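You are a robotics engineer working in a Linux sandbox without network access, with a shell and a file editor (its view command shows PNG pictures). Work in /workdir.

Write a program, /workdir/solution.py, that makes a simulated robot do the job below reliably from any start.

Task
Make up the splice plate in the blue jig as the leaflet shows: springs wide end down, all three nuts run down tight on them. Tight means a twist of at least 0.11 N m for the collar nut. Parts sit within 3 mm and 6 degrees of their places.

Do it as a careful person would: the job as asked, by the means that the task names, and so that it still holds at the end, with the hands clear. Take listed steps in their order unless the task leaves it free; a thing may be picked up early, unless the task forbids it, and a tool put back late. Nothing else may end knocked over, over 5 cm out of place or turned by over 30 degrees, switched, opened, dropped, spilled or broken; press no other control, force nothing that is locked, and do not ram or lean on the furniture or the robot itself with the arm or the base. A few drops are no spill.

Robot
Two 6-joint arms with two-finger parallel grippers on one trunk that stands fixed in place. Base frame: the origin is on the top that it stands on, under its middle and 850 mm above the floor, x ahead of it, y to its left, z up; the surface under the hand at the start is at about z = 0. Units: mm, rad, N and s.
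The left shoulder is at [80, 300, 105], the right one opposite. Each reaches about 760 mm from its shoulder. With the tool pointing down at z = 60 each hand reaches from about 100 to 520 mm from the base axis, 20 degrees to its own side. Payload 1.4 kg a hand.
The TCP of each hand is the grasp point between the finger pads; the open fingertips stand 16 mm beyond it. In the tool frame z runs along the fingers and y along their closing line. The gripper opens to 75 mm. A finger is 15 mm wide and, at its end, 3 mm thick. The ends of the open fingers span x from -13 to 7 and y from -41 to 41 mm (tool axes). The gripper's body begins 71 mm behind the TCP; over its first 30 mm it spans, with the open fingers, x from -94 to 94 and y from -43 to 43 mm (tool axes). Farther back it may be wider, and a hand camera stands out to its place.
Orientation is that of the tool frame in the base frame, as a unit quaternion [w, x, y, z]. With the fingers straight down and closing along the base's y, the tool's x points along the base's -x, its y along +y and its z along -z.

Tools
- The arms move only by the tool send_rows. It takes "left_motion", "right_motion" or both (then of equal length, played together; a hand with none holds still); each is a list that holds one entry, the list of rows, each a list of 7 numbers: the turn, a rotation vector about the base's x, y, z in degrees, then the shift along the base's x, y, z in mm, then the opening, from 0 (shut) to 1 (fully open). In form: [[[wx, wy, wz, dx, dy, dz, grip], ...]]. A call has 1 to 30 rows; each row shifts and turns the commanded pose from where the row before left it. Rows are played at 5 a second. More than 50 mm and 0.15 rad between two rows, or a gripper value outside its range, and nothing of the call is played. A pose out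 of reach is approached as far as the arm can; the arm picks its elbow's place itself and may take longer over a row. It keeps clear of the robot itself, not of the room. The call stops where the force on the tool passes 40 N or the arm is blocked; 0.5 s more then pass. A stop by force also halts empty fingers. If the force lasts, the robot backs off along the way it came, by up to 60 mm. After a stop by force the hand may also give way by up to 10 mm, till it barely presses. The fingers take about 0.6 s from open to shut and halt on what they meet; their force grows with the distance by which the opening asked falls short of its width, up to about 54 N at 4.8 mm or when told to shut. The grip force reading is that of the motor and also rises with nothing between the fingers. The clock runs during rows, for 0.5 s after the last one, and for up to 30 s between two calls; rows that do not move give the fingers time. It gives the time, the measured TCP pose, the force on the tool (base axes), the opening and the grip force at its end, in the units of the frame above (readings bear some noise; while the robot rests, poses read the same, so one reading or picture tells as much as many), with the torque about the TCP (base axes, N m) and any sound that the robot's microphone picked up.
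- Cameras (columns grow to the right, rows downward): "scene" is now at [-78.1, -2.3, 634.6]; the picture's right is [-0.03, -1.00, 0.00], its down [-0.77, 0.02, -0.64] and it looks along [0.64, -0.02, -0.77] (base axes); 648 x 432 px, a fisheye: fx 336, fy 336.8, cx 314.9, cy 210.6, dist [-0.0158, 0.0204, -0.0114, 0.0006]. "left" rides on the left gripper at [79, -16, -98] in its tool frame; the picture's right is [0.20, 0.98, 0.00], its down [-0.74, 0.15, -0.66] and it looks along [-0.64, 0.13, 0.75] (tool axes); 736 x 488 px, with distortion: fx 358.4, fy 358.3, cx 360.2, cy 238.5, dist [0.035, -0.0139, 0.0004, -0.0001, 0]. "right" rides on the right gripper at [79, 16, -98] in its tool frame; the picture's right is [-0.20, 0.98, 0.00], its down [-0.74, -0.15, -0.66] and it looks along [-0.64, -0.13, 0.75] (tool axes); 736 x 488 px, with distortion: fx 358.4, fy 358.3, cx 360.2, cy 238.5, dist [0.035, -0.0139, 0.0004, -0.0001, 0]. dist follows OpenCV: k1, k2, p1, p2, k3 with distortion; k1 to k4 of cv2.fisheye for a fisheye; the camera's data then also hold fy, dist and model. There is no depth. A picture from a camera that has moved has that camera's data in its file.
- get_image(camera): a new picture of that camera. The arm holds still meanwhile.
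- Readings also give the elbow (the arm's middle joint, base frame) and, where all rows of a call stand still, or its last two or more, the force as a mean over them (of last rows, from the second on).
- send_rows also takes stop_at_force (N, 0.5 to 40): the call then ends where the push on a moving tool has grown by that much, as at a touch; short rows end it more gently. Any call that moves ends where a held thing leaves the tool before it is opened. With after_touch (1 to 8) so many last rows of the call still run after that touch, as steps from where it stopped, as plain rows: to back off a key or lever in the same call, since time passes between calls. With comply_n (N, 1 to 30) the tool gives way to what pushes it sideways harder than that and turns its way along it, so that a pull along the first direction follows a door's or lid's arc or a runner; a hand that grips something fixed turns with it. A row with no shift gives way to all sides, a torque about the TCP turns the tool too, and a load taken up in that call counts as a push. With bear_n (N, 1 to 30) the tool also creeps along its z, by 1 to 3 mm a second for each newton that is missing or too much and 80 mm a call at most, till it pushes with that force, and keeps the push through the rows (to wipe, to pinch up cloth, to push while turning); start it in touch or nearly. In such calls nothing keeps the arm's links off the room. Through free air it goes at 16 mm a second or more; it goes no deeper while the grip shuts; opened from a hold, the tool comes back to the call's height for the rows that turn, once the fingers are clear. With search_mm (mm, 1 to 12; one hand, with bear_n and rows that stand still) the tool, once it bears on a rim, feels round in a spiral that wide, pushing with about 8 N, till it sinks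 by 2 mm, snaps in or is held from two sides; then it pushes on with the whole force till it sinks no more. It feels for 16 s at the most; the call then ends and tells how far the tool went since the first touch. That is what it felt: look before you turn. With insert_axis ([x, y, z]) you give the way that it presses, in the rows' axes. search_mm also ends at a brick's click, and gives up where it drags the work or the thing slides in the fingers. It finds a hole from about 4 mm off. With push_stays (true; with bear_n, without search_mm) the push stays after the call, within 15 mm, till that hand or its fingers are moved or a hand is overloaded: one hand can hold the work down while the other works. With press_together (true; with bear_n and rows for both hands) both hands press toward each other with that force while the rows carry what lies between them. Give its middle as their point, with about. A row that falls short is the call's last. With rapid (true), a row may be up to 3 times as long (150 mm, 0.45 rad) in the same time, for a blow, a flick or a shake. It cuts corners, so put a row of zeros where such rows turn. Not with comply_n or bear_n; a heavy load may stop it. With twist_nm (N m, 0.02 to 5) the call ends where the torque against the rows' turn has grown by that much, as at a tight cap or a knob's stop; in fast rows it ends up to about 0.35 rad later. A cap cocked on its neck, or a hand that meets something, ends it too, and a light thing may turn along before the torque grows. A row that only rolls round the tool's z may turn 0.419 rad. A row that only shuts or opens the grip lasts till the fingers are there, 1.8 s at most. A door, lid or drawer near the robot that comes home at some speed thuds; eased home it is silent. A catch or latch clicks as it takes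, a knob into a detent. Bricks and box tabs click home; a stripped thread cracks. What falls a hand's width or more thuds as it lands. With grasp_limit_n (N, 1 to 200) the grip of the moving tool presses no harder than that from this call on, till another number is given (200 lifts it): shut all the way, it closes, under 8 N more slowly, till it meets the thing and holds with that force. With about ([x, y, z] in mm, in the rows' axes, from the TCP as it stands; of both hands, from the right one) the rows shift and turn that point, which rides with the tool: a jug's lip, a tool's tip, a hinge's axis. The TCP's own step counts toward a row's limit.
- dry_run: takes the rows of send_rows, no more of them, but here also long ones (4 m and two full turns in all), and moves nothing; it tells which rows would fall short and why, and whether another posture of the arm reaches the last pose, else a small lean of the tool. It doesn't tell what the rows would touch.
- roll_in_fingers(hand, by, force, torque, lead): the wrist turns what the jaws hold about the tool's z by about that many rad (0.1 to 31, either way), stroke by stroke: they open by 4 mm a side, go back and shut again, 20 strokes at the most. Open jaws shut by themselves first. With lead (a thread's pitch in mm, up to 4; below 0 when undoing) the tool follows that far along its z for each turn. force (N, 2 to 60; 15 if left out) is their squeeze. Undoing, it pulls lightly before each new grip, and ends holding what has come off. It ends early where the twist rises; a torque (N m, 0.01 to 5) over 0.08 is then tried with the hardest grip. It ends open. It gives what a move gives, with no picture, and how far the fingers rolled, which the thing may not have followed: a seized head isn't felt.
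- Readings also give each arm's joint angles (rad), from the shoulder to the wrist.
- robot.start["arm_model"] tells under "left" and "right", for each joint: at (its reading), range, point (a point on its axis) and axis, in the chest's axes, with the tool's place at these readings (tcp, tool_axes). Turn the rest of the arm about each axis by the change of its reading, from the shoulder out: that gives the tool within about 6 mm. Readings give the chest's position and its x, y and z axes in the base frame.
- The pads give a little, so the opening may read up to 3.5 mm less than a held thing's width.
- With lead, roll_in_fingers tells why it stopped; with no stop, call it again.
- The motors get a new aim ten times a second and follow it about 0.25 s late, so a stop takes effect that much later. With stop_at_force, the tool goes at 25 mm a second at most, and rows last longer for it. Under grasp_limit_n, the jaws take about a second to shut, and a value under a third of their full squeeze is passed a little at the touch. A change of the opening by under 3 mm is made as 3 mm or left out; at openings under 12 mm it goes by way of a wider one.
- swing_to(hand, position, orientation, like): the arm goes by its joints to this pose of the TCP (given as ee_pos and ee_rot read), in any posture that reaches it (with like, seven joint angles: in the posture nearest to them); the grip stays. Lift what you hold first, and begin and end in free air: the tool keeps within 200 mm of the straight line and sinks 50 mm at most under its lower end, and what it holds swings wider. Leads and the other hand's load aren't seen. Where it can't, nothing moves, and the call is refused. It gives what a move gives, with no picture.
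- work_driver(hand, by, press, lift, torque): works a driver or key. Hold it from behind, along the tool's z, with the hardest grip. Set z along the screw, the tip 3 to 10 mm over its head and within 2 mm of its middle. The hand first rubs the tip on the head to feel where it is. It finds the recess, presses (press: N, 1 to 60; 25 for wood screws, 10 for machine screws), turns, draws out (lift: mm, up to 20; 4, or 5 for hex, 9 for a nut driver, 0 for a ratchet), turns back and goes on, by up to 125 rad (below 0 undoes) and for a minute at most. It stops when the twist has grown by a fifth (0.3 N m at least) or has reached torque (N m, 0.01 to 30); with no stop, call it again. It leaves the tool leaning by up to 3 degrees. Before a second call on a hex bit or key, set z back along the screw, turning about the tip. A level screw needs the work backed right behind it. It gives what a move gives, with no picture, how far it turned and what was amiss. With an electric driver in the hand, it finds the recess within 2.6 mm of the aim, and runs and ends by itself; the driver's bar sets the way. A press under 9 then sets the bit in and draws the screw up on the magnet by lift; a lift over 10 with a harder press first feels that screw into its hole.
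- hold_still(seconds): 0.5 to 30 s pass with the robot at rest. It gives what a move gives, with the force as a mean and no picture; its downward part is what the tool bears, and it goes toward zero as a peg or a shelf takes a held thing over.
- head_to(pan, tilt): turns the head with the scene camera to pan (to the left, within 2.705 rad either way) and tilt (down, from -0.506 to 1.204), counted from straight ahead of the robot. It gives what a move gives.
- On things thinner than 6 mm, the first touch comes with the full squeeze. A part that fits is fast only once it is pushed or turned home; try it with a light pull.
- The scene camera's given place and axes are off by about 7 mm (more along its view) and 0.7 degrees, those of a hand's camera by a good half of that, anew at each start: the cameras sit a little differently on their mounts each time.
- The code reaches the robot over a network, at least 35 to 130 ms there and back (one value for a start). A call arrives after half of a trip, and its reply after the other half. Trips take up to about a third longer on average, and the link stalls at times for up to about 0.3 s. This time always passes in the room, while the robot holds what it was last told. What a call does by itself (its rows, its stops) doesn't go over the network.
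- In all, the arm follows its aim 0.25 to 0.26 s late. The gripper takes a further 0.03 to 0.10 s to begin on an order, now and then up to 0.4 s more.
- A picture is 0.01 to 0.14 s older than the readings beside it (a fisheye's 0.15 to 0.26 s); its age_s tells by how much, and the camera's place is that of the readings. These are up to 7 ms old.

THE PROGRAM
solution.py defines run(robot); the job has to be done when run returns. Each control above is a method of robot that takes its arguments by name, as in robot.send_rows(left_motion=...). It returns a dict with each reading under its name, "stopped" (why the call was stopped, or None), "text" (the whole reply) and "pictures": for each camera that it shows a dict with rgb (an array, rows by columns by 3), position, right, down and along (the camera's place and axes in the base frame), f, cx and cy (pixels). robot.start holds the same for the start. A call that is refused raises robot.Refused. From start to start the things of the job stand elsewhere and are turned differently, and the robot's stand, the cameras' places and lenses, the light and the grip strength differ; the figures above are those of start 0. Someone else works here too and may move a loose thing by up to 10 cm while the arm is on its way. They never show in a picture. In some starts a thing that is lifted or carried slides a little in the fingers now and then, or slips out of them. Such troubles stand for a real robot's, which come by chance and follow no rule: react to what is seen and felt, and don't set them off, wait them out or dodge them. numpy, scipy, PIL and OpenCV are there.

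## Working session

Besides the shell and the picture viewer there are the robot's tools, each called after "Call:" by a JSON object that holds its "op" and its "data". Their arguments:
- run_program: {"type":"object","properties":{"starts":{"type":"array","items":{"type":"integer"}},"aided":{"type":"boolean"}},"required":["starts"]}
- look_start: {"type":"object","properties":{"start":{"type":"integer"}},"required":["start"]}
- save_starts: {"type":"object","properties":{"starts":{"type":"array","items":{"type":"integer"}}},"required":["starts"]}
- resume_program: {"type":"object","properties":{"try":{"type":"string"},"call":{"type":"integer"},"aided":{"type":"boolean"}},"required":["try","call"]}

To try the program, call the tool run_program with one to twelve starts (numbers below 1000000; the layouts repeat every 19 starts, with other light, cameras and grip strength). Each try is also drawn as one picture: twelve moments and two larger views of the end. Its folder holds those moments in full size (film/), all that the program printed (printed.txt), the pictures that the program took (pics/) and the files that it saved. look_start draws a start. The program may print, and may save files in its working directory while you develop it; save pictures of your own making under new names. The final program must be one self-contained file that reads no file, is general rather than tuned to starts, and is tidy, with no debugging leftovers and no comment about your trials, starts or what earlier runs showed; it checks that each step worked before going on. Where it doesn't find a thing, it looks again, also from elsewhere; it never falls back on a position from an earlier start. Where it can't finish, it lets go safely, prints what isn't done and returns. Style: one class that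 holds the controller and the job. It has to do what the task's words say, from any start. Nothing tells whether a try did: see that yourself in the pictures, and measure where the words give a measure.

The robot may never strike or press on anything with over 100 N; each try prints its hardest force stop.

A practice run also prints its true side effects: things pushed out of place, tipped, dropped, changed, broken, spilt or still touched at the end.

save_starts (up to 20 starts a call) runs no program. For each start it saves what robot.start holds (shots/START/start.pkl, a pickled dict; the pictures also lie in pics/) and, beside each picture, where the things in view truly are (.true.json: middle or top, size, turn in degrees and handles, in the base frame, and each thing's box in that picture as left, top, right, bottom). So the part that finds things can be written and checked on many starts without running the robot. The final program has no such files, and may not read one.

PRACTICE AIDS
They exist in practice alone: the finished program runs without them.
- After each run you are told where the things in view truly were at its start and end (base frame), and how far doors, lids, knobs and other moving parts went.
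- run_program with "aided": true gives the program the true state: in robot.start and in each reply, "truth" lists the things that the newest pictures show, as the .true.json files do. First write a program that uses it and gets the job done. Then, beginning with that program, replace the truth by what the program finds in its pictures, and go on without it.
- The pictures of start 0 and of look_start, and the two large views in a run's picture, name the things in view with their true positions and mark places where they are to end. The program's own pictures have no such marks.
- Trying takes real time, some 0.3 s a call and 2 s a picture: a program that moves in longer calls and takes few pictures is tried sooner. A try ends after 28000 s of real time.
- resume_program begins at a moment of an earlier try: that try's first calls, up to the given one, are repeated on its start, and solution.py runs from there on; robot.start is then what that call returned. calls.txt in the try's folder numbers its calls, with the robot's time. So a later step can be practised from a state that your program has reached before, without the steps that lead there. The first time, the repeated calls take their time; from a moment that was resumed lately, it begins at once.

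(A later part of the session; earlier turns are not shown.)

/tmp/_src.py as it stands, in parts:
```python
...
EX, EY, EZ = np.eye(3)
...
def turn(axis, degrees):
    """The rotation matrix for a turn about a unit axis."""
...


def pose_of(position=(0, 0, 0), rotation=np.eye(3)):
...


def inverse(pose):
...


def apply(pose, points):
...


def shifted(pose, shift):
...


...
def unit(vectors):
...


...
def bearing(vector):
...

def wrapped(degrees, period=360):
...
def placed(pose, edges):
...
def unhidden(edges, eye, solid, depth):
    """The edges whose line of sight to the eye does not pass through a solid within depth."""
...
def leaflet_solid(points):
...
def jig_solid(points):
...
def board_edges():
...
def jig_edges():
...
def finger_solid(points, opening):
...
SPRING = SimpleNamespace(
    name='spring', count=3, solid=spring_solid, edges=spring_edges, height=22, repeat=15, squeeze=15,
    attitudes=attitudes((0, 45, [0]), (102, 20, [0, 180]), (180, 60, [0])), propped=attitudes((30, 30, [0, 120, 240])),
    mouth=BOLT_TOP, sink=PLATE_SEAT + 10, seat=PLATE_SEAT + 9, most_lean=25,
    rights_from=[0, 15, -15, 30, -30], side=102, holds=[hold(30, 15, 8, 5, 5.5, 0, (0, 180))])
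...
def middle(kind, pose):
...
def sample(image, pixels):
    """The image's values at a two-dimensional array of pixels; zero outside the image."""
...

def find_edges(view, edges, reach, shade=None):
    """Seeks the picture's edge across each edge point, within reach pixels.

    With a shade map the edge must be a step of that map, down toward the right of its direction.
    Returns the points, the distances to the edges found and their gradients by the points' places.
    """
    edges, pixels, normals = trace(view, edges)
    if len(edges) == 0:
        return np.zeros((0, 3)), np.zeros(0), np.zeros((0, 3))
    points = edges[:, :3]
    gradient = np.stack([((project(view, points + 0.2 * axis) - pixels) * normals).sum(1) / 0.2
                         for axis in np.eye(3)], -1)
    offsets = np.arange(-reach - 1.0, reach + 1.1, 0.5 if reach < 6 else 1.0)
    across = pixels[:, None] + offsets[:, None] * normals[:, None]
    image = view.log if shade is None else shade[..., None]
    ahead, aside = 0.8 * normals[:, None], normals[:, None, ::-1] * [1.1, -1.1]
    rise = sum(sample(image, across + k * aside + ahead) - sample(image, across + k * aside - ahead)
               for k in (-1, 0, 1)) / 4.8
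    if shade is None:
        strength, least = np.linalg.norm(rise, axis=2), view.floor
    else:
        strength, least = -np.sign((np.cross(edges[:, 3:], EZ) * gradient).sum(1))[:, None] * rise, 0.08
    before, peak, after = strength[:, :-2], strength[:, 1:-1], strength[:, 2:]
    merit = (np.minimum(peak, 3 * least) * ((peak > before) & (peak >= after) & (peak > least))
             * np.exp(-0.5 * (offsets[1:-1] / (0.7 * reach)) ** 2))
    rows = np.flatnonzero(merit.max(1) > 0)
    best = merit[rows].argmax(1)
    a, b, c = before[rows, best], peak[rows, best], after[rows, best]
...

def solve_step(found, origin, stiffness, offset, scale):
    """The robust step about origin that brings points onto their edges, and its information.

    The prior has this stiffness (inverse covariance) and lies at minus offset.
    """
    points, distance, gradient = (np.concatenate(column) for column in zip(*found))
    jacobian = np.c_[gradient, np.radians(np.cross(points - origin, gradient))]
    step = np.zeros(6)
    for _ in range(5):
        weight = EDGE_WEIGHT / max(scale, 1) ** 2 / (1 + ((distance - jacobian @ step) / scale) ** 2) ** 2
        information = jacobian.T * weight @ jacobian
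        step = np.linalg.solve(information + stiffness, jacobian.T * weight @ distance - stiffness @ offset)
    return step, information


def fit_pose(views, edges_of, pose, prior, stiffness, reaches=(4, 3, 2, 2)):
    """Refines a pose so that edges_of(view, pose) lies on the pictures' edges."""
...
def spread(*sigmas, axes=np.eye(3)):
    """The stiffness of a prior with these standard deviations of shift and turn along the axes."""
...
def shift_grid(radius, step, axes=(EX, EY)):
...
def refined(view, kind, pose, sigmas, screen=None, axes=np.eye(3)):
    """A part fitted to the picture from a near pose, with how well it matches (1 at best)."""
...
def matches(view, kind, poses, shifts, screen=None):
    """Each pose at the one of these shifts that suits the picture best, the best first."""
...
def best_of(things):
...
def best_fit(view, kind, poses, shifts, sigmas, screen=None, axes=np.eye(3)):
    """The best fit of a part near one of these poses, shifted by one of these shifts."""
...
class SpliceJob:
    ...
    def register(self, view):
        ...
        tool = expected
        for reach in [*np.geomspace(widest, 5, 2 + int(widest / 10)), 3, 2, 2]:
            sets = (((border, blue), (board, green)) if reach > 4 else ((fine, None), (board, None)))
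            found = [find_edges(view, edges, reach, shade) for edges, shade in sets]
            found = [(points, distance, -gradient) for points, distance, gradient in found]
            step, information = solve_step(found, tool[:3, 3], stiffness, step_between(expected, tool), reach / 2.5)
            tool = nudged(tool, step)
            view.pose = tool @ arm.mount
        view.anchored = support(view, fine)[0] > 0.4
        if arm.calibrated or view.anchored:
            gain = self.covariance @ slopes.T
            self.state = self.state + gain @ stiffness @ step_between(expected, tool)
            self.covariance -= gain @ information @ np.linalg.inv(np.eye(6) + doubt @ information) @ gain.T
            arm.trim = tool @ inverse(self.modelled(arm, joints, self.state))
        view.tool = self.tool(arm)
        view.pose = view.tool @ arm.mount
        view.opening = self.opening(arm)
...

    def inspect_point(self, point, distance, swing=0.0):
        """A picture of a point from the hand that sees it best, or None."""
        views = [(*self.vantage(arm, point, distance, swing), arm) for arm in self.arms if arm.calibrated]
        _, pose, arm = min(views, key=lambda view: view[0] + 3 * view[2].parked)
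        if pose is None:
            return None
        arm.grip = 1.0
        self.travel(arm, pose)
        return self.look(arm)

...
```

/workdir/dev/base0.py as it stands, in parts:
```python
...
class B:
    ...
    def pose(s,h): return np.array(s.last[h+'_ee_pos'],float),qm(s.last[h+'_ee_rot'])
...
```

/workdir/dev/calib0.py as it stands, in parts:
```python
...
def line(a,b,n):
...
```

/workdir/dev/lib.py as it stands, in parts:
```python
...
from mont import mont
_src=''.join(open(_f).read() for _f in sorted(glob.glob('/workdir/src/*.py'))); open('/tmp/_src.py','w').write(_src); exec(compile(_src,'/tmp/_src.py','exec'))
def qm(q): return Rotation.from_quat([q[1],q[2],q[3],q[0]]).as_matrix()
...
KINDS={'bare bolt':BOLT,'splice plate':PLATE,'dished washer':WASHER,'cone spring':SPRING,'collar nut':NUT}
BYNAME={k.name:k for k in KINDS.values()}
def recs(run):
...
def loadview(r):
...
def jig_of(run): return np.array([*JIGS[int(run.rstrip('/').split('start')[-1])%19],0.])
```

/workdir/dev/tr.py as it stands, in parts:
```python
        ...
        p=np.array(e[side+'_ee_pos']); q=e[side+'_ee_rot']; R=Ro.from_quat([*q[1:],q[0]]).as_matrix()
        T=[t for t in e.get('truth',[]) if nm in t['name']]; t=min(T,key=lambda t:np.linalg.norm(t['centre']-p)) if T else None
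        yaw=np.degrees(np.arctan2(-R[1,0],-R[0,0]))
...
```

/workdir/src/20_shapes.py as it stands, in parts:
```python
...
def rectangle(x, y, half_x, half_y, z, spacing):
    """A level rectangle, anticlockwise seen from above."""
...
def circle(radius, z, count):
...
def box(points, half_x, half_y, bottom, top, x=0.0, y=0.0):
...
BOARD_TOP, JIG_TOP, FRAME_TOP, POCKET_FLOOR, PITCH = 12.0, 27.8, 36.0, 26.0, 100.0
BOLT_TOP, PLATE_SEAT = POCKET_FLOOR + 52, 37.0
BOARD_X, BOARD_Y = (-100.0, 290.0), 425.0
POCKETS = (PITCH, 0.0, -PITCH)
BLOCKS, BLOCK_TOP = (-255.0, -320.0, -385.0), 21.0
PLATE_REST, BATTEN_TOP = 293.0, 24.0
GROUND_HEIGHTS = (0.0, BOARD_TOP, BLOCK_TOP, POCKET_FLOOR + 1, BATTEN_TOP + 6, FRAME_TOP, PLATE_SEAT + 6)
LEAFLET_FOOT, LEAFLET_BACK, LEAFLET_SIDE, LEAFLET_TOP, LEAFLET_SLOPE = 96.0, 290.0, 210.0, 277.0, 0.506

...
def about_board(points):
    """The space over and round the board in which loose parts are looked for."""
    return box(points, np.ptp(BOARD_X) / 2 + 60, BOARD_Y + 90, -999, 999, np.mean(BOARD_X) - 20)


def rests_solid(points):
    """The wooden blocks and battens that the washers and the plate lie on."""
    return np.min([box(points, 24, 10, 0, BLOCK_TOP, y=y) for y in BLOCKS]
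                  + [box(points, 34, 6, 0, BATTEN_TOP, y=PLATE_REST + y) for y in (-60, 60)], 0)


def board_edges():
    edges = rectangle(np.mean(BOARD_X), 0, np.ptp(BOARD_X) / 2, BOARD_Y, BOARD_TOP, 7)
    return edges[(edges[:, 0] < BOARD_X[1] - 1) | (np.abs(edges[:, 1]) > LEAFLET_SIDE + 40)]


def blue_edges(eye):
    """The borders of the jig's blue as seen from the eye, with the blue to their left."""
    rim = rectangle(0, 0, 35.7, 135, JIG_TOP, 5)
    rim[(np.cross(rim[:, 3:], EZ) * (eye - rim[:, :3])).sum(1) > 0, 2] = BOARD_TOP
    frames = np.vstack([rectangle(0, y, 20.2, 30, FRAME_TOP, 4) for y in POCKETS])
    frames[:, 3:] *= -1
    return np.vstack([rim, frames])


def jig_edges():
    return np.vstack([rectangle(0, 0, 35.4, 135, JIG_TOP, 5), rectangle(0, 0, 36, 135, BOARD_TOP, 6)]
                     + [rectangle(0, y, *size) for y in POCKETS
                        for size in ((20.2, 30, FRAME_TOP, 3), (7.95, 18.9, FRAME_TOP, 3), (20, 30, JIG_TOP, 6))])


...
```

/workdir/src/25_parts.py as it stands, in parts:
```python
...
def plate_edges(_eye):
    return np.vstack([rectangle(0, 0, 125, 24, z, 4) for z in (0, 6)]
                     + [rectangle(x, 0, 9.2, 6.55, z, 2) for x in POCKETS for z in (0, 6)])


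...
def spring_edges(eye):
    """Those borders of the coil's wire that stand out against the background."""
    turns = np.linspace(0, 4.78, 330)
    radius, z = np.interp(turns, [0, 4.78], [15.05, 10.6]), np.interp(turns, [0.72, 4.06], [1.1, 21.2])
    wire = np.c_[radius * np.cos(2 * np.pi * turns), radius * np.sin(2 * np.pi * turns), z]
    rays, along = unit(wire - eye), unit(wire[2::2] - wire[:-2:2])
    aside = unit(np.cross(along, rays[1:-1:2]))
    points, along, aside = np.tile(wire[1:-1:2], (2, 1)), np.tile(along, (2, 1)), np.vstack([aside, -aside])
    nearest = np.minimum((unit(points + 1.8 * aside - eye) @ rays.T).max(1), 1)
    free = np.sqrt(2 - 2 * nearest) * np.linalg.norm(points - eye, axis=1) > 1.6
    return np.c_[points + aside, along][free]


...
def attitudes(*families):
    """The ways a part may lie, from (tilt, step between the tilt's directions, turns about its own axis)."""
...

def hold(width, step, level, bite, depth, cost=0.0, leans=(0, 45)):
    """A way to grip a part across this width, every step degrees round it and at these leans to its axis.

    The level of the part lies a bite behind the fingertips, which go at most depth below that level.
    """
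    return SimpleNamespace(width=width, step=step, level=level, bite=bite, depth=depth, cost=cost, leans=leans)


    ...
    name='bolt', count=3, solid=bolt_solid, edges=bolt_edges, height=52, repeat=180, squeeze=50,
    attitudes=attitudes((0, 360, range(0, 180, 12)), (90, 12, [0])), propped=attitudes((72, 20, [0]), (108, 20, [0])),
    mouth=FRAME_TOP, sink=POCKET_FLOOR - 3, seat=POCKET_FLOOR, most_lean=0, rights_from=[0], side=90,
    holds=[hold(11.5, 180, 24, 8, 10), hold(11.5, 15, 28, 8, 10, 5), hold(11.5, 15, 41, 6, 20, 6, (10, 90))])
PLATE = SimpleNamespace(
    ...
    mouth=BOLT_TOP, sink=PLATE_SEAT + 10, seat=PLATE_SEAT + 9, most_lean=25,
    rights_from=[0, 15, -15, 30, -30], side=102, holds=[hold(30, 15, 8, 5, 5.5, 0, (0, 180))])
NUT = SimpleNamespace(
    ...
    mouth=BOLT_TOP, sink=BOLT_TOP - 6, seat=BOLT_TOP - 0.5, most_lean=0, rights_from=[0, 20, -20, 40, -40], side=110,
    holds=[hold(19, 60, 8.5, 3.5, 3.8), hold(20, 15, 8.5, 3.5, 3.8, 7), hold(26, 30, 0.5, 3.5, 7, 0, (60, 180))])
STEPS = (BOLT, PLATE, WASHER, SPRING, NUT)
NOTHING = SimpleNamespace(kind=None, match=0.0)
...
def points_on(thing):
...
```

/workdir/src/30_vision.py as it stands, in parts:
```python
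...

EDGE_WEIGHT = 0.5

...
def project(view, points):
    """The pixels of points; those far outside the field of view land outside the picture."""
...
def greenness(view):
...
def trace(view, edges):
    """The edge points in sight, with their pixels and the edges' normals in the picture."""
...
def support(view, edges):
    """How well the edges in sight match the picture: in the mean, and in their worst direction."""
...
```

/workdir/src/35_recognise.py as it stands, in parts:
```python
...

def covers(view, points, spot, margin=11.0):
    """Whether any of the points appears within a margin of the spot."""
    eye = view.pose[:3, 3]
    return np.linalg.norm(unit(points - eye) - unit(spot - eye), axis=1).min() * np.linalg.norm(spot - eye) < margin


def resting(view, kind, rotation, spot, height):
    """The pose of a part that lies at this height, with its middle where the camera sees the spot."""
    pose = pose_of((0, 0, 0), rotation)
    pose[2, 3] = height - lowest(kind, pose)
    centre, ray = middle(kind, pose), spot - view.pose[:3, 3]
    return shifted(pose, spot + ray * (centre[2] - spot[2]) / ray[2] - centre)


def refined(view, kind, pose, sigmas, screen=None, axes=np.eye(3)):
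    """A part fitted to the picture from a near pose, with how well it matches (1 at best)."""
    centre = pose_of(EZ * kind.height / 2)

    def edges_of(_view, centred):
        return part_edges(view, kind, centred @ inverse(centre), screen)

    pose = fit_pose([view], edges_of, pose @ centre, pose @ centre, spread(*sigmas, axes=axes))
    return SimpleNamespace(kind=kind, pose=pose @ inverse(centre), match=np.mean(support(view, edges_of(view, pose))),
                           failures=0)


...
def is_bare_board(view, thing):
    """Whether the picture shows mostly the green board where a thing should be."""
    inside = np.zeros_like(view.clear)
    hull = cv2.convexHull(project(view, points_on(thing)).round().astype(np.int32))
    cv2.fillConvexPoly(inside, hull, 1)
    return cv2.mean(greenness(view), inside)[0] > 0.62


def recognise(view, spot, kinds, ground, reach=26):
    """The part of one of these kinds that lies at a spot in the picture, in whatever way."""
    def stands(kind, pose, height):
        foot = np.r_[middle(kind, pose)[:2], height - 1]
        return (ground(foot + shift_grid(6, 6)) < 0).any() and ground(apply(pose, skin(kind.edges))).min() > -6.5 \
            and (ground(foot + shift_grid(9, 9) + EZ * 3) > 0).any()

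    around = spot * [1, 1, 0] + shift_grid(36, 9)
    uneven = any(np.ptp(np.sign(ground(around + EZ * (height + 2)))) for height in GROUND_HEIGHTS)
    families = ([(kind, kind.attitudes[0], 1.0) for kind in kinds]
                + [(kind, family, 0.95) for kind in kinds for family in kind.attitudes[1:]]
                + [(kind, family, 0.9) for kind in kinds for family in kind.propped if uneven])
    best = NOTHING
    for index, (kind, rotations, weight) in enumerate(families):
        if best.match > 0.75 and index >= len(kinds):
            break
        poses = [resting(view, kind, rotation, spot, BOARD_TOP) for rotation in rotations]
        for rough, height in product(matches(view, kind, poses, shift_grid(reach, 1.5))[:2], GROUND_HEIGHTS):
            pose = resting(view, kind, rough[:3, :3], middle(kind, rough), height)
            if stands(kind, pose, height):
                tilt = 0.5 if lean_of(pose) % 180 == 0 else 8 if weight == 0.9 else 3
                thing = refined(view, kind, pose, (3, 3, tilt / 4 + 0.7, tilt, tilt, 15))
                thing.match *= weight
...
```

View /workdir/v/a.png

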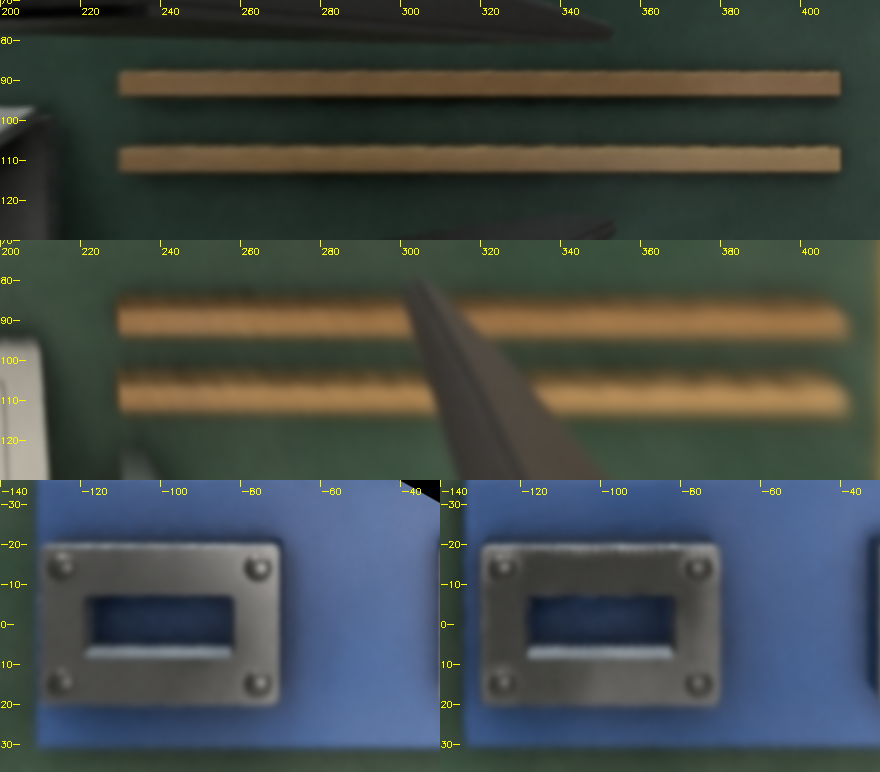

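```bash
cd /workdir/dev; sed -i "s/T=\[t for t in e.get('truth',\[\]) if nm in t\['name'\]\]/T=[t for t in e.get('truth',[]) if nm in t['name'] and 'tilt' in t]/" tr.py; sed -n '/ATTEMPT spring -100/,/FITTED/p' ../runs/013_start19/dev.txt | cut -c1-170 | tail -12; python tr.py 013_start19 r 'cone spring' 432 441 | cut -c1-150;  python tr.py 013_start19 l 'cone spring' 432 433 | cut -c1-150; grep -h "let go \(spring\|washer\|plate\)" ../runs/01[12]*/dev.txt | cut -c1-140
```

```text
 407 t501  locate 0.78 spring [  74.8 -387.1   20.1] lean 0.2 yaw 174 | true [  70. -385.   23.] tilt 0 yaw -90.0
 413 t506  adv 6 short -0.1 miss [ 0.5 -0.5 -0.1] F [1.1, 0.2, 0.8]
 415 t510  width 31.5
 417 t516  load 0.59 d [-1.  0.  1.  0. -1.  0.] spring [ -0.3 -98.5 124.3] lean 6.1 yaw -106 | true [  -2. -100.  126.] tilt 5 yaw -10.0 jump [0.5 0.5 1. ]
 417 t516  bolt True bolt [  0.8 -99.6  52. ] lean 0.1 yaw 90 | true [   0. -100.   52.] tilt 0 yaw 88.0
 423 t521  adv 6 short 0.1 miss [ 0.2 -0.6  0.1] F [0.7, 2.1, 1.5]
 424 t521  load 0.70 d [-1. -0.  0. -0.  1.  0.] spring [   2.1 -100.6   94.7] lean 0.9 yaw -105 | true [   1. -103.   98.] tilt 1 yaw -10.0 jump [ 0.3 -0.8 -1.4]
 429 t525  adv 5 short 0.2 miss [ 0.1 -0.2  0.2] F [4.0, 4.6, 1.3]
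 437 t531  adv 8 short -1.0 miss [-0.7  0.7 -1. ] F [1.3, 2.4, 1.0]
 441 t537  let go spring [ -0.2 -99.6  57.1] lean 0.2 yaw -105 | true [  -2. -102.   57.] tilt 0 yaw -9.0
 442 t537  seat 0.60 spring [  -2.  -102.6   57.6] lean 0.4 yaw -179 | true [  -2. -102.   57.] tilt 0 yaw -9.0
 442 t537 FITTED spring -100.0 [('bolt', [0, -100, 52], 0, 88), ('washer', [1, -101, 44], 0, -30), ('spring', [-2, -102, 57], 0, -9)]
432 528 [283.4 -10.5  78.7] yaw 51 F [2.2 3.9 1.4] w 31.6 | [279  -2  71] tilt 1 yaw -10 rel [-4.3  8.7  7.6] -61 
433 528 [283.6 -11.   76.7] yaw 51 F [2.4 4.6 1.9] w 31.6 | [279  -3  69] tilt 1 yaw -10 rel [-3.8  8.5  7.6] -61 
434 529 [283.1 -10.1  75.5] yaw 51 F [-3.2 -3.6 -1.5] w 31.6 | [279  -2  68] tilt 0 yaw -10 rel [-4.2  8.2  7.3] -61 
435 530 [282.7 -10.7  73.7] yaw 51 F [1.2 1.5 0.8] w 31.6 | [278  -3  66] tilt 1 yaw -10 rel [-3.5  8.4  7.6] -61 
436 531 [282.7 -10.4  71.4] yaw 51 F [1.4 0.2 0.5] w 31.6 | [279  -2  64] tilt 1 yaw -10 rel [-4.7  8.1  7.2] -61 
437 531 [282.5 -10.6  67.9] yaw 51 F [1.3 2.4 1. ] w 31.6 | [278  -3  60] tilt 1 yaw -9 rel [-3.6  8.2  7.7] -60 
438 532 [283.  -10.9  68. ] yaw 51 F [1.  0.8 0.2] w 31.6 | [278  -2  60] tilt 1 yaw -9 rel [-4.3  9.4  7.8] -60 
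439 534 [283.5 -11.   68.2] yaw 51 F [-3.2 -3.2 -0.7] w 45.6 | [278  -2  57] tilt 0 yaw -9 rel [-4.2  9.9 11.1] -60 
440 535 [284.8  -9.5  90.9] yaw 51 F [-1.9 -2.1 -1.7] w 45.6 | [278  -2  57] tilt 0 yaw -9 rel [-3.3  9.8 33.8] -60 
441 537 [284.1 -10.6 119.1] yaw 51 F [-0.4 -1.  -1.9] w 45.6 | [278  -2  57] tilt 0 yaw -9 rel [-3.2  9.9 62.1] -60 
432 528 [203.1 420.5 172.7] yaw 39 F [ 0.8  0.2 -0.3] w 44.5 | [279 201  57] tilt 0 yaw -105 rel [ 103.4 -217.6   96.4] -144 
433 528 [203.  420.5 172.7] yaw 39 F [ 0.  -0.1  0. ] w 44.5 | [279 201  57] tilt 0 yaw -105 rel [ 103.3 -217.6   96.4] -144 
```

```bash
cd /workdir/dev; export OMP_NUM_THREADS=1 OPENBLAS_NUM_THREADS=1; cat > spr2.py <<'E'
from lib import *
for run in sorted(glob.glob('/workdir/runs/012_*'))+['/workdir/runs/013_start19']:
    J=jig_of(run)
    for r in recs(run):
        if r['tag'] not in ('take','approach','attempt') or r['held']: continue
        T=[t for t in r['truth'] if t['name']=='cone spring' and np.linalg.norm(t['centre']-J-r['tool'][:3,3])<85 and t['tilt']<2]
        if not T: continue
        t=min(T,key=lambda t:np.linalg.norm(t['centre']-J-r['tool'][:3,3])); c=t['centre']-J; v=loadview(r)
        if np.linalg.norm(apply(inverse(r['tool']),c)[:2])>15: continue
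        F=[best_fit(v,SPRING,[pose_of(c-[0,0,11],turn(EZ,t['yaw']+y))],shift_grid(5,1),(3,3,2,.7,.7,15)) for y in range(0,360,30)]
        b=best_of(F); print(run[-10:],r['n'],r['tag'][:4],' '.join('%2.0f'%(100*f.match) for f in F),'| yaw %4.0f'%wrapped(bearing(b.pose[:3,0])-t['yaw']),(middle(SPRING,b.pose)-c).round(1),' at0',(middle(SPRING,F[0].pose)-c).round(1))
E
python spr2.py
```

```text
12_start14 126 take 91 91 94 94 89 89 89 85 83 83 85 91 | yaw   90 [-0.4 -1.2 -1.4]  at0 [-0.5 -0.7 -1. ]
12_start14 128 take 89 91 92 88 89 80 79 85 85 82 84 91 | yaw   59 [-1.4 -1.9 -1.1]  at0 [-1.4 -1.4 -0.8]
12_start16 129 take 91 87 83 82 84 83 83 83 87 87 87 88 | yaw    3 [-1.   0.2 -0.1]  at0 [-1.   0.2 -0.1]
12_start16 131 take 74 74 72 69 66 64 58 60 57 59 64 70 | yaw   29 [-0.4 -0.7 -0.9]  at0 [-0.1 -0.5 -1.4]
012_start9 125 take 85 83 83 79 78 78 81 81 76 79 82 83 | yaw   -1 [ 0.7 -1.  -0.4]  at0 [ 0.7 -1.  -0.4]
012_start9 127 take 84 85 84 77 76 70 72 74 73 77 83 84 | yaw   23 [ 1.9 -0.9 -0.2]  at0 [ 1.8 -0.7 -0.2]
13_start19 321 appr 81 81 79 75 71 71 71 70 70 72 74 78 | yaw   28 [-0.1 -2.1 -0.5]  at0 [-0.4 -1.4 -0.3]
13_start19 323 take 81 82 80 74 72 70 70 69 70 68 74 80 | yaw   28 [-0.9 -2.4 -0.4]  at0 [-1.1 -1.9 -0.3]
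13_start19 357 atte 34 35 38 34 34 36 35 33 32 34 38 40 | yaw  -33 [-1.   0.1 -0.9]  at0 [-0.6 -0.1 -0.5]
13_start19 362 appr 87 88 87 85 81 76 82 83 85 82 82 87 | yaw   30 [-1.4 -1.1 -1.9]  at0 [-1.3 -1.3 -1.5]
13_start19 364 take 81 81 80 81 79 71 73 75 76 75 81 78 | yaw   -1 [-1.5 -1.1 -0.6]  at0 [-1.5 -1.1 -0.6]
13_start19 402 atte 64 67 67 71 72 68 64 58 65 67 64 59 | yaw  118 [ 1.  -2.2 -0.8]  at0 [ 0.7 -1.8 -0.6]
13_start19 405 appr 83 84 85 84 84 83 79 79 79 80 76 77 | yaw   60 [ 3.4 -1.4 -2.4]  at0 [ 2.9 -1.1 -1.4]
13_start19 407 take 81 84 85 83 81 80 76 78 75 77 75 81 | yaw   61 [ 3.8 -1.5 -2.1]  at0 [ 3.1 -0.9 -0.8]
13_start19 442 atte 45 43 43 45 45 41 41 48 54 52 52 46 | yaw -119 [ 0.3 -0.2  0.2]  at0 [ 2.1  0.3 -0.6]
```

```bash
cd /workdir/dev; cat bias.py surv.py; grep -h "locate.*plate\|load.*plate\|seat.*plate" ../runs/01[123]*/dev.txt | grep -v "lean [1-9][0-9]" | sed 's/.*\(locate\|load\|seat\)[^p]*plate/\1/' | cut -c1-90 | head -30
```

```text
from lib import *
import collections
out=collections.defaultdict(list)
for run in sorted(glob.glob('/workdir/runs/01[012]_*')):
    J=jig_of(run)
    for r in recs(run):
        if r['tag']=='calibrate': continue
        v=None
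        for t in r['truth']:
            k=KINDS.get(t['name'])
            if k is None or t['tilt']>3: continue
            c=np.array(t['centre'])-J; ray=c-r['pose'][:3,3]; d=np.linalg.norm(ray)
            if d>200: continue
            held=r['held'] and r['held'][0]==k.name and np.linalg.norm(middle(k,r['tool']@r['held'][1])-c)<12
            fitted=not held and jig_solid(c*[1,1,0]+[0,0,5])<0
            if fitted and k is not PLATE: continue
            v=v or loadview(r); w=SimpleNamespace(**{**vars(v),'clear':np.ones_like(v.clear)})
            scr=lambda p: finger_solid(apply(inverse(v.tool),p),v.opening)-.8
            P=[pose_of(c-EZ*k.height/2,turn(EZ,t['yaw']+y)) for y in (range(0,360,30) if k is SPRING else [0,30] if k is NUT else [0])]
            P=matches(w,k,P,shift_grid(4,.5),scr)
            if not P: continue
            f=refined(w,k,P[0],(4,4,4,1,1,10),scr); f=refined(w,k,f.pose,(4,4,4,1,1,10),scr)
            if f.share<.8 or f.match<.4: continue
            e=middle(k,f.pose)-c; u=ray/d; side=unit(np.cross(u,EZ)); up=np.cross(side,u)
            out[k.name,'held' if held else 'fitted' if fitted else 'loose'].append([e@u,e@up,e@side,e[2],d,f.match])
for k,a in sorted(out.items()):
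    a=np.array(a); print(k,len(a),'along/up/side/z',np.median(a,0),'sd',a.std(0)[:4])
from plantest import *
from multiprocessing import Pool
def work(run):
    s=int(run.split('start')[-1]); job=mkjob(s); J=jig_of(run); T=table(s); job.loose=[]; t0=time.process_time(); o=[run]
    for r in recs(run):
        if r['tag']=='survey' and job.missing(FAIR): job.scan(loadview(r))
    o.append('cpu %.0f missing %s'%(time.process_time()-t0,[k.name for k in job.missing(FAIR)]))
    for th in sorted(job.loose,key=lambda t:t.kind.name):
        c=middle(th.kind,th.pose); t=min(T,key=lambda t:np.linalg.norm(t['centre']-J-c)); e=c-(t['centre']-J)
        ok=KINDS[t['name']] is th.kind and np.linalg.norm(e)<8 and abs(lean_of(th.pose)-t['tilt'])<10
        if not ok or th.match<.6 or t['tilt']>3: o.append(f"  {'ok ' if ok else 'BAD'} {th.kind.name} {th.match:.2f} {c.round()} lean {lean_of(th.pose):.0f} | {t['name']} {t['tilt']} e {e.round()}")
    return '\n'.join(o)
cv2.setNumThreads(1)
print('\n'.join(Pool(2).map(work,[r for r in sorted(glob.glob('/workdir/runs/009_*')) if os.path.exists(r+'/views.pkl')],1)))
locate [  0.2 296.6  29.8] lean 0.8 yaw -90 | true [  0. 293.  27.] tilt 0 yaw -90.0
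locate [  0.2 295.8  29.4] lean 0.9 yaw -90 | true [  0. 293.  27.] tilt 0 yaw -90.0
load [  1.3  -2.  113.3] lean 0.5 yaw -90 | true [  0.  -4. 110.] tilt 1 yaw -90.0 jump [ 
load [-0.9  1.  88.1] lean 0.2 yaw -90 | true [-1.  0. 85.] tilt 0 yaw -90.0 jump [-0.5  0
locate [  0.5 292.6  29. ] lean 0.3 yaw -90 | true [  0. 293.  27.] tilt 0 yaw -90.0
locate [  1.2 292.5  29.1] lean 0.1 yaw -90 | true [  0. 293.  27.] tilt 0 yaw -90.0
load [ -0.5  -3.7 114.4] lean 0.4 yaw 91 | true [ -1.  -5. 112.] tilt 1 yaw 91.0 jump [1.3
load [-1.7 -0.5 87.6] lean 0.3 yaw 90 | true [-2. -3. 85.] tilt 0 yaw 90.0 jump [-0.6 -0.2
locate [  0.9 291.1  30.4] lean 0.3 yaw -90 | true [  0. 293.  27.] tilt 0 yaw -90.0
locate [  1.2 292.4  30.7] lean 0.6 yaw -90 | true [  0. 293.  27.] tilt 0 yaw -90.0
load [ -1.5  -7.1 116.6] lean 0.8 yaw 90 | true [ -2.  -9. 114.] tilt 1 yaw 90.0 jump [0.7
load [ 0.2 -0.3 88.4] lean 0.3 yaw 90 | true [ 0. -2. 86.] tilt 0 yaw 90.0 jump [-0.1 -0.4
locate [  0.7 290.8  30. ] lean 0.2 yaw -90 | true [  0. 293.  27.] tilt 0 yaw -90.0
locate [  0.6 290.8  29.3] lean 0.1 yaw -90 | true [  0. 293.  27.] tilt 0 yaw -90.0
load [ -0.7  -4.9 116.1] lean 0.1 yaw 92 | true [ -1.  -6. 113.] tilt 0 yaw 92.0 jump [ 1.
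load [-0.5 -0.2 87.5] lean 0.1 yaw 90 | true [-1. -2. 85.] tilt 0 yaw 90.0 jump [-0.8  0.2
locate [  1.9 292.3  31.1] lean 0.4 yaw -90 | true [  0. 293.  27.] tilt 0 yaw -90.0
locate [  2.7 291.   32.1] lean 0.7 yaw -90 | true [  0. 293.  27.] tilt 0 yaw -90.0
load [ -1.1  -6.  115.8] lean 0.8 yaw 90 | true [ -2.  -8. 112.] tilt 1 yaw 90.0 jump [1.6
load [-0.3  0.2 88.3] lean 0.4 yaw 90 | true [-1. -3. 85.] tilt 0 yaw 90.0 jump [-0.6  0.1
locate [  1.2 291.9  29.8] lean 0.3 yaw -90 | true [  0. 293.  27.] tilt 0 yaw -90.0
locate [  2.4 291.3  30.4] lean 0.4 yaw -90 | true [  0. 293.  27.] tilt 0 yaw -90.0
load [ -1.3  -4.5 115.1] lean 0.5 yaw 91 | true [ -2.  -6. 112.] tilt 1 yaw 91.0 jump [ 0.
load [ 0.  -0.2 87. ] lean 0.3 yaw 90 | true [-1. -1. 84.] tilt 1 yaw 90.0 jump [ 0.1  0.2
locate [  0.7 291.2  29.8] lean 0.3 yaw -90 | true [  0. 293.  27.] tilt 0 yaw -90.0
locate [  1.2 290.4  29.8] lean 0.2 yaw -90 | true [  0. 293.  27.] tilt 0 yaw -90.0
load [ -0.7  -5.3 114.9] lean 0.3 yaw 91 | true [ -2.  -7. 113.] tilt 1 yaw 91.0 jump [ 0.
load [-0.4  0.3 86.6] lean 0.1 yaw 90 | true [-1. -1. 84.] tilt 0 yaw 90.0 jump [-1.1  0.1
locate [  0.3 292.6  29.9] lean 0.7 yaw 90 | true [  0. 293.  27.] tilt 0 yaw -90.0
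locate [  0.6 291.8  29.9] lean 0.9 yaw 90 | true [  0. 293.  27.] tilt 0 yaw -90.0
```

```bash
cd /workdir/dev; export OMP_NUM_THREADS=1 OPENBLAS_NUM_THREADS=1; cp -r ../src /tmp/src_ctx4; cat > bias2.py <<'E'
from lib import *
import lib, collections
from multiprocessing import Pool
cv2.setNumThreads(1)
mode=sys.argv[1]
src=open('/tmp/_src.py').read(); a=src.index('def find_edges'); b=src.index('def solve_step'); f=src[a:b]
if mode!='log':
    f=f.replace("image = view.log if shade is None else shade[..., None]","image = view.lin if shade is None else shade[..., None]")
    f=f.replace("        strength, least = np.linalg.norm(rise, axis=2), view.floor","        strength, least = np.linalg.norm(rise / sample(image, across).mean(1, keepdims=True), axis=2), view.floor")
    exec(f,lib.__dict__)
G={'log':1,'lin':1,'gam':2.2}[mode]
def work(run):
    out=[]; J=jig_of(run)
    for r in recs(run):
        if r['tag'] in('calibrate','survey','inspect_point') or not r['anchored']: continue
        v=None
        for t in r['truth']:
            k=KINDS.get(t['name'])
            if k is None or t['tilt']>3: continue
            c=np.array(t['centre'])-J; ray=c-r['pose'][:3,3]; d=np.linalg.norm(ray)
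            if d>200 or abs(c[1])>220: continue
            held=r['held'] and r['held'][0]==k.name and np.linalg.norm(middle(k,r['tool']@r['held'][1])-c)<12
            fitted=not held and jig_solid(c*[1,1,0]+[0,0,5])<0
            if fitted and r['tag']!='attempt' or fitted and abs(c[1]-r['tool'][1,3])>20: continue
            if v is None:
                v=loadview(r); v.lin=(np.exp(v.log)**G).astype(np.float32)
                things=[(BYNAME[a],b) for a,b in r['fitted']]+([(BYNAME[r['held'][0]],r['tool']@r['held'][1])] if r['held'] else [])
                if fitted: things+=[(k,pose_of(c-EZ*k.height/2,turn(EZ,t['yaw'])))]
                solid=lambda p: np.min([jig_solid(p),leaflet_solid(p)-4]+[a.solid(apply(inverse(b),p))-1 for a,b in things],0)
                E=np.vstack([unhidden(board_edges(),v.pose[:3,3],solid,300),unhidden(jig_edges(),v.pose[:3,3],solid,60)])
                W=lib.fit_pose([v],lambda vv,p:placed(p,E),np.eye(4),np.eye(4),spread(3,3,3,.7,.7,.7),(3,2,2))
                v.pose=inverse(W)@v.pose; v.tool=inverse(W)@v.tool
            w=SimpleNamespace(**{**vars(v),'clear':np.ones_like(v.clear)})
            scr=lambda p: finger_solid(apply(inverse(v.tool),p),v.opening)-.8
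            P=[pose_of(c-EZ*k.height/2,turn(EZ,t['yaw']+(25 if k is SPRING else 0)))]
            P=matches(w,k,P,shift_grid(4,.5),scr)
            if not P: continue
            f=refined(w,k,P[0],(4,4,4,1,1,10),scr); f=refined(w,k,f.pose,(4,4,4,1,1,10),scr)
            if f.match<.35: continue
            e=middle(k,f.pose)-c; u=ray/d; side=unit(np.cross(u,EZ)); up=np.cross(side,u)
            out.append(((k.name,'held' if held else 'fitted' if fitted else 'loose'),[e@u,e@up,e@side,e[2],d,f.match]))
    return out
R=sorted(glob.glob('/workdir/runs/01[12]_*'))+['/workdir/runs/013_start19','/workdir/runs/013_start35']
out=collections.defaultdict(list)
for o in Pool(2).map(work,R,1):
    for k,a in o: out[k].append(a)
print(mode)
for k,a in sorted(out.items()):
    a=np.array(a); print(*k,len(a),'along/up/side/z',np.median(a,0),'sd',a.std(0)[:4])
E
time python bias2.py log; python bias2.py lin
```

```text
log
bolt fitted 7 along/up/side/z [  0.15   0.87  -0.25   0.26 174.66   0.55] sd [0.85 0.61 0.57 0.66]
bolt held 41 along/up/side/z [ -0.03   0.89  -0.28   0.57 131.78   0.51] sd [1.27 0.42 0.57 0.93]
bolt loose 40 along/up/side/z [  0.14   0.58   0.08   0.19 171.53   0.57] sd [1.74 0.37 0.64 1.47]
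nut held 22 along/up/side/z [ -1.68   1.23  -0.58   1.84 138.61   0.54] sd [2.51 0.84 1.09 2.22]
nut loose 23 along/up/side/z [ -0.88   0.16  -0.2    0.67 182.11   0.8 ] sd [1.31 1.2  0.8  1.37]
plate held 14 along/up/side/z [ -2.81   0.64  -1.01   2.96 135.21   0.64] sd [0.93 0.84 0.51 0.54]
spring fitted 3 along/up/side/z [  1.33  -0.59   0.25  -1.34 177.99   0.48] sd [0.84 1.   0.82 0.51]
spring held 9 along/up/side/z [  1.16   1.28  -0.18  -0.24 130.71   0.72] sd [1.54 1.32 0.93 1.13]
washer fitted 4 along/up/side/z [  0.46   1.45   0.21   0.3  184.84   0.43] sd [3.39 1.23 0.88 3.24]
washer held 46 along/up/side/z [  0.06   1.2   -0.31   0.39 133.92   0.54] sd [2.14 1.08 0.51 1.57]
lin
bolt fitted 6 along/up/side/z [  0.56   0.67  -0.26  -0.23 173.6    0.59] sd [0.77 0.32 0.09 0.6 ]
bolt held 41 along/up/side/z [ -0.22   1.    -0.23   0.81 131.78   0.5 ] sd [1.21 0.4  0.5  0.88]
bolt loose 40 along/up/side/z [  0.6    0.52   0.22  -0.23 171.53   0.56] sd [1.65 0.44 0.61 1.41]
nut held 22 along/up/side/z [ -1.79   1.43  -0.65   2.04 138.61   0.53] sd [2.32 0.85 1.24 1.92]
nut loose 23 along/up/side/z [ -0.16   0.07  -0.22   0.25 182.11   0.79] sd [1.34 1.25 0.89 1.33]
plate held 14 along/up/side/z [ -2.32   0.58  -0.72   2.38 135.21   0.64] sd [1.09 1.04 0.5  0.56]
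spring fitted 3 along/up/side/z [  1.69   2.07   0.22  -1.05 177.99   0.4 ] sd [0.94 1.38 1.17 0.33]
spring held 9 along/up/side/z [  1.39   1.64  -0.02  -0.49 130.71   0.72] sd [1.5  1.5  1.18 0.64]
washer fitted 5 along/up/side/z [ -2.58   2.91   0.32   3.42 185.73   0.42] sd [3.99 1.62 0.35 3.71]
washer held 48 along/up/side/z [  0.44   1.12  -0.29  -0.22 133.92   0.54] sd [1.9  1.1  0.6  1.45]
real	0m10.137s
user	0m18.232s
sys	0m0.618s
```

```bash
cd /workdir/src; python - <<'E'
import re
def sub(f,a,b,n=1):
    s=open(f).read(); assert s.count(a)>=1,(f,a); open(f,'w').write(s.replace(a,b) if n==0 else s.replace(a,b,n))
f='20_shapes.py'
sub(f,'''BLOCKS, BLOCK_TOP = (-255.0, -320.0, -385.0), 21.0
PLATE_REST, BATTEN_TOP = 293.0, 24.0
GROUND_HEIGHTS = (0.0, BOARD_TOP, BLOCK_TOP, POCKET_FLOOR + 1, BATTEN_TOP + 6, FRAME_TOP, PLATE_SEAT + 6)
''','''STRIP_TOP, BLOCK_TOP, BATTEN_TOP = 18.0, 21.0, 24.0
GROUND_HEIGHTS = (0.0, BOARD_TOP, STRIP_TOP, BLOCK_TOP, POCKET_FLOOR + 1, BATTEN_TOP + 6, FRAME_TOP, PLATE_SEAT + 6)
# The wooden blocks, battens and strips that are fixed to the board: x, y, half sizes and top.
RESTS = ([(0, y, 24, 10, BLOCK_TOP) for y in (-255, -320, -385)] + [(0, y, 34, 6, BATTEN_TOP) for y in (233, 353)]
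         + [(x, 320, 3, 90, STRIP_TOP) for x in (90.5, 109.5)])
# The fixtures' rounded edges show this far below their tops.
BEVEL = 1.2
''')
sub(f,'''def rests_solid(points):
    """The wooden blocks and battens that the washers and the plate lie on."""
    return np.min([box(points, 24, 10, 0, BLOCK_TOP, y=y) for y in BLOCKS]
                  + [box(points, 34, 6, 0, BATTEN_TOP, y=PLATE_REST + y) for y in (-60, 60)], 0)
''','''def clutter_solid(points):
    """The rest of the bench, where tools and spare parts lie; beside the leaflet it begins farther out."""
    free = np.minimum(about_board(points), box(points, 108, 615, -999, 999, 203))
    return np.maximum(-free, points[..., 2] - 105)


def rests_solid(points):
    return np.min([box(points, half_x, half_y, 0, top, x, y) for x, y, half_x, half_y, top in RESTS], 0)
''')
sub(f,"return box(points, np.ptp(BOARD_X) / 2 + 60, BOARD_Y + 90, -999, 999, np.mean(BOARD_X) - 20)","return box(points, np.ptp(BOARD_X) / 2 + 50, BOARD_Y + 90, -999, 999, np.mean(BOARD_X) - 28)")
sub(f,"BOARD_Y, BOARD_TOP, 7)","BOARD_Y, BOARD_TOP - BEVEL, 7)")
sub(f,'''    return np.vstack([rim, frames])
''','''    return placed(pose_of(-EZ * BEVEL), np.vstack([rim, frames]))
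''')
sub(f,'''    return np.vstack([rectangle(0, 0, 35.4, 135, JIG_TOP, 5), rectangle(0, 0, 36, 135, BOARD_TOP, 6)]
                     + [rectangle(0, y, *size) for y in POCKETS
                        for size in ((20.2, 30, FRAME_TOP, 3), (7.95, 18.9, FRAME_TOP, 3), (20, 30, JIG_TOP, 6))])
''','''    edges = [rectangle(0, 0, 35.4, 135, JIG_TOP, 5), rectangle(0, 0, 36, 135, BOARD_TOP, 6)]
    edges += [rectangle(0, y, *size) for y in POCKETS
              for size in ((20.2, 30, FRAME_TOP, 3), (7.95, 18.9, FRAME_TOP, 3), (20, 30, JIG_TOP, 6))]
    return placed(pose_of(-EZ * BEVEL), np.vstack(edges))


def fixture_edges():
    """All that the board and the jig show by themselves."""
    edges = [board_edges(), jig_edges()] + [rectangle(*rest[:4], z, 4) for rest in RESTS for z in (BOARD_TOP, rest[4])]
    edges += [rectangle(0, y, 6.4, 17.4, z, 3) for y in POCKETS for z in (POCKET_FLOOR, FRAME_TOP - 4)]
    edges += [placed(pose_of((x, y + aside, 0)), circle(3, FRAME_TOP, 8))
              for x, y, aside in product((-14.5, 14.5), POCKETS, (-24, 24))]
    return np.vstack(edges)
''')
f='25_parts.py'
sub(f,"rectangle(0, 0, 125, 24, z, 4) for z in (0, 6)]","rectangle(0, 0, 125.2, 24.35, z, 4) for z in (0, 6)]")
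sub(f,"[15.05, 10.6]","[14.85, 10.45]")
sub(f,'''def hold(width, step, level, bite, depth, cost=0.0, leans=(0, 45)):''','''def hold(width, step, level, bite, depth, cost=0.0, leans=range(-45, 46, 5)):''')
sub(f,'''    attitudes=attitudes((0, 360, range(0, 180, 12)), (90, 12, [0])), propped=attitudes((72, 20, [0]), (108, 20, [0])),
''','''    attitudes=attitudes((0, 360, range(0, 180, 12)), (90, 12, [0]), (104, 15, [90])),
    propped=attitudes((72, 20, [0]), (108, 20, [0]), (22, 30, [90])),
''')
sub(f,'''    holds=[hold(11.5, 180, 24, 8, 10), hold(11.5, 15, 28, 8, 10, 5), hold(11.5, 15, 41, 6, 20, 6, (10, 90))])''',
'''    holds=[hold(11.5, 15, 27, 8, 10), hold(11.5, 15, 41, 6, 20, 4, [*range(-110, -5, 5), *range(10, 140, 5)])])''')
sub(f,"holds=[hold(30, 15, 8, 5, 5.5, 0, (0, 180))])","holds=[hold(30, 15, 8, 5, 5.5, 0, range(-175, 181, 5))])")
sub(f,'''hold(20, 15, 8.5, 3.5, 3.8, 7), hold(26, 30, 0.5, 3.5, 7, 0, (60, 180))])''','''hold(20, 15, 8.5, 3.5, 3.8, 7),
           hold(26, 30, 0.5, 3.5, 7, 0, [*range(-175, -55, 5), *range(60, 181, 5)])])''')
f='35_recognise.py'
s=open(f).read()
a=s.index('def covers'); b=s.index('def resting')
s=s[:a]+'''def hull_mask(view, things):
    """The part of a picture that these things take up."""
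    mask = np.zeros_like(view.clear)
    for thing in things:
        cv2.fillConvexPoly(mask, cv2.convexHull(project(view, points_on(thing)).round().astype(np.int32)), 1)
    return mask


def hushed(view, edges, things):
    """A view in which these known edges and things count for nothing."""
    edges, _, normals = trace(view, edges)
    ends = [project(view, edges[:, :3] + along * edges[:, 3:]).round().astype(int).tolist() for along in (-2, 2)]
    explained = cv2.dilate(hull_mask(view, things), np.ones((7, 7), np.uint8)).astype(np.float32)
    sectors = np.round(np.arctan2(normals[:, 1], normals[:, 0]) * 8 / np.pi) % 8
    for sector in np.unique(sectors):
        band = np.zeros_like(view.clear)
        for index in np.flatnonzero(sectors == sector):
            cv2.line(band, ends[0][index], ends[1][index], 1, 6)
        alike = unit(view.grain) @ [np.cos(sector * np.pi / 4), np.sin(sector * np.pi / 4)]
        explained = np.maximum(explained, band * np.clip((alike - 0.4) / 0.4, 0, 1))
    grain = (view.grain * (1 - explained[..., None])).astype(np.float32)
    return SimpleNamespace(**{**vars(view), 'grain': grain, 'soft_grain': cv2.GaussianBlur(grain, (0, 0), 1.0)})


'''+s[b:]
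s=s.replace('''    pose = fit_pose([view], edges_of, pose @ centre, pose @ centre, spread(*sigmas, axes=axes))
    return SimpleNamespace(kind=kind, pose=pose @ inverse(centre), match=np.mean(support(view, edges_of(view, pose))),
                           failures=0)
''','''    prior, stiffness = pose @ centre, spread(*sigmas, axes=axes)
    pose = fit_pose([view], edges_of, prior, prior, stiffness)
    match = np.mean(support(view, edges_of(view, pose)))
    # A picture tells the distance only by the size, which blur falsifies: lean on the prior for it.
    ray = pose[:3, 3] - view.pose[:3, 3]
    pull = stiffness[:3, :3] @ ray
    pose = shifted(pose, ray * (pull @ (prior - pose)[:3, 3]) / (pull @ ray + 1 / SIZE_DOUBT ** 2))
    return SimpleNamespace(kind=kind, pose=pose @ inverse(centre), match=match, failures=0)
''')
s=s.replace('''    inside = np.zeros_like(view.clear)
    hull = cv2.convexHull(project(view, points_on(thing)).round().astype(np.int32))
    cv2.fillConvexPoly(inside, hull, 1)
    return cv2.mean(greenness(view), inside)[0] > 0.62''','''    return cv2.mean(greenness(view), hull_mask(view, [thing]))[0] > 0.62''')
s=s.replace("def recognise(view, spot, kinds, ground, reach=26):","def recognise(view, spot, kinds, ground, reach=20):")
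s=s.replace('''        for rough, height in product(matches(view, kind, poses, shift_grid(reach, 1.5))[:2], GROUND_HEIGHTS):''','''        shifts = shift_grid(reach + kind.height / 2.5, 1.5)
        for rough, height in product(matches(view, kind, poses, shifts)[:2], GROUND_HEIGHTS):''')
open(f,'w').write(s)
sub('30_vision.py','EDGE_WEIGHT = 0.5','EDGE_WEIGHT, SIZE_DOUBT = 0.5, 0.013')
E
cd ../dev; export OMP_NUM_THREADS=1 OPENBLAS_NUM_THREADS=1; python bias2.py log
```

```text
log
bolt fitted 7 along/up/side/z [  0.91   0.35  -0.19  -0.37 174.66   0.56] sd [0.83 0.61 0.57 0.61]
bolt held 41 along/up/side/z [  0.3    0.2   -0.36  -0.11 131.78   0.51] sd [1.31 0.41 0.48 1.08]
bolt loose 40 along/up/side/z [  0.41   0.22   0.03  -0.34 171.53   0.57] sd [1.38 0.41 0.66 1.14]
nut held 22 along/up/side/z [ -1.72   0.69  -0.54   1.59 138.61   0.55] sd [1.68 0.78 1.13 1.54]
nut loose 23 along/up/side/z [  0.    -0.11  -0.13  -0.41 182.11   0.8 ] sd [1.26 1.08 0.84 1.15]
plate held 14 along/up/side/z [ -1.21   0.38  -0.9    1.44 135.21   0.66] sd [0.81 0.98 0.51 0.49]
spring fitted 3 along/up/side/z [  0.63  -1.12   0.33  -0.7  177.99   0.43] sd [1.36 0.89 0.61 0.66]
spring held 9 along/up/side/z [  0.03   0.71   0.25   0.18 130.71   0.7 ] sd [1.34 1.04 0.93 1.02]
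washer fitted 3 along/up/side/z [ -1.05   2.01  -0.3    1.06 185.73   0.47] sd [2.75 0.88 0.81 2.28]
washer held 45 along/up/side/z [ -0.4    0.64  -0.39   0.61 133.94   0.54] sd [1.78 1.01 0.55 1.36]
```

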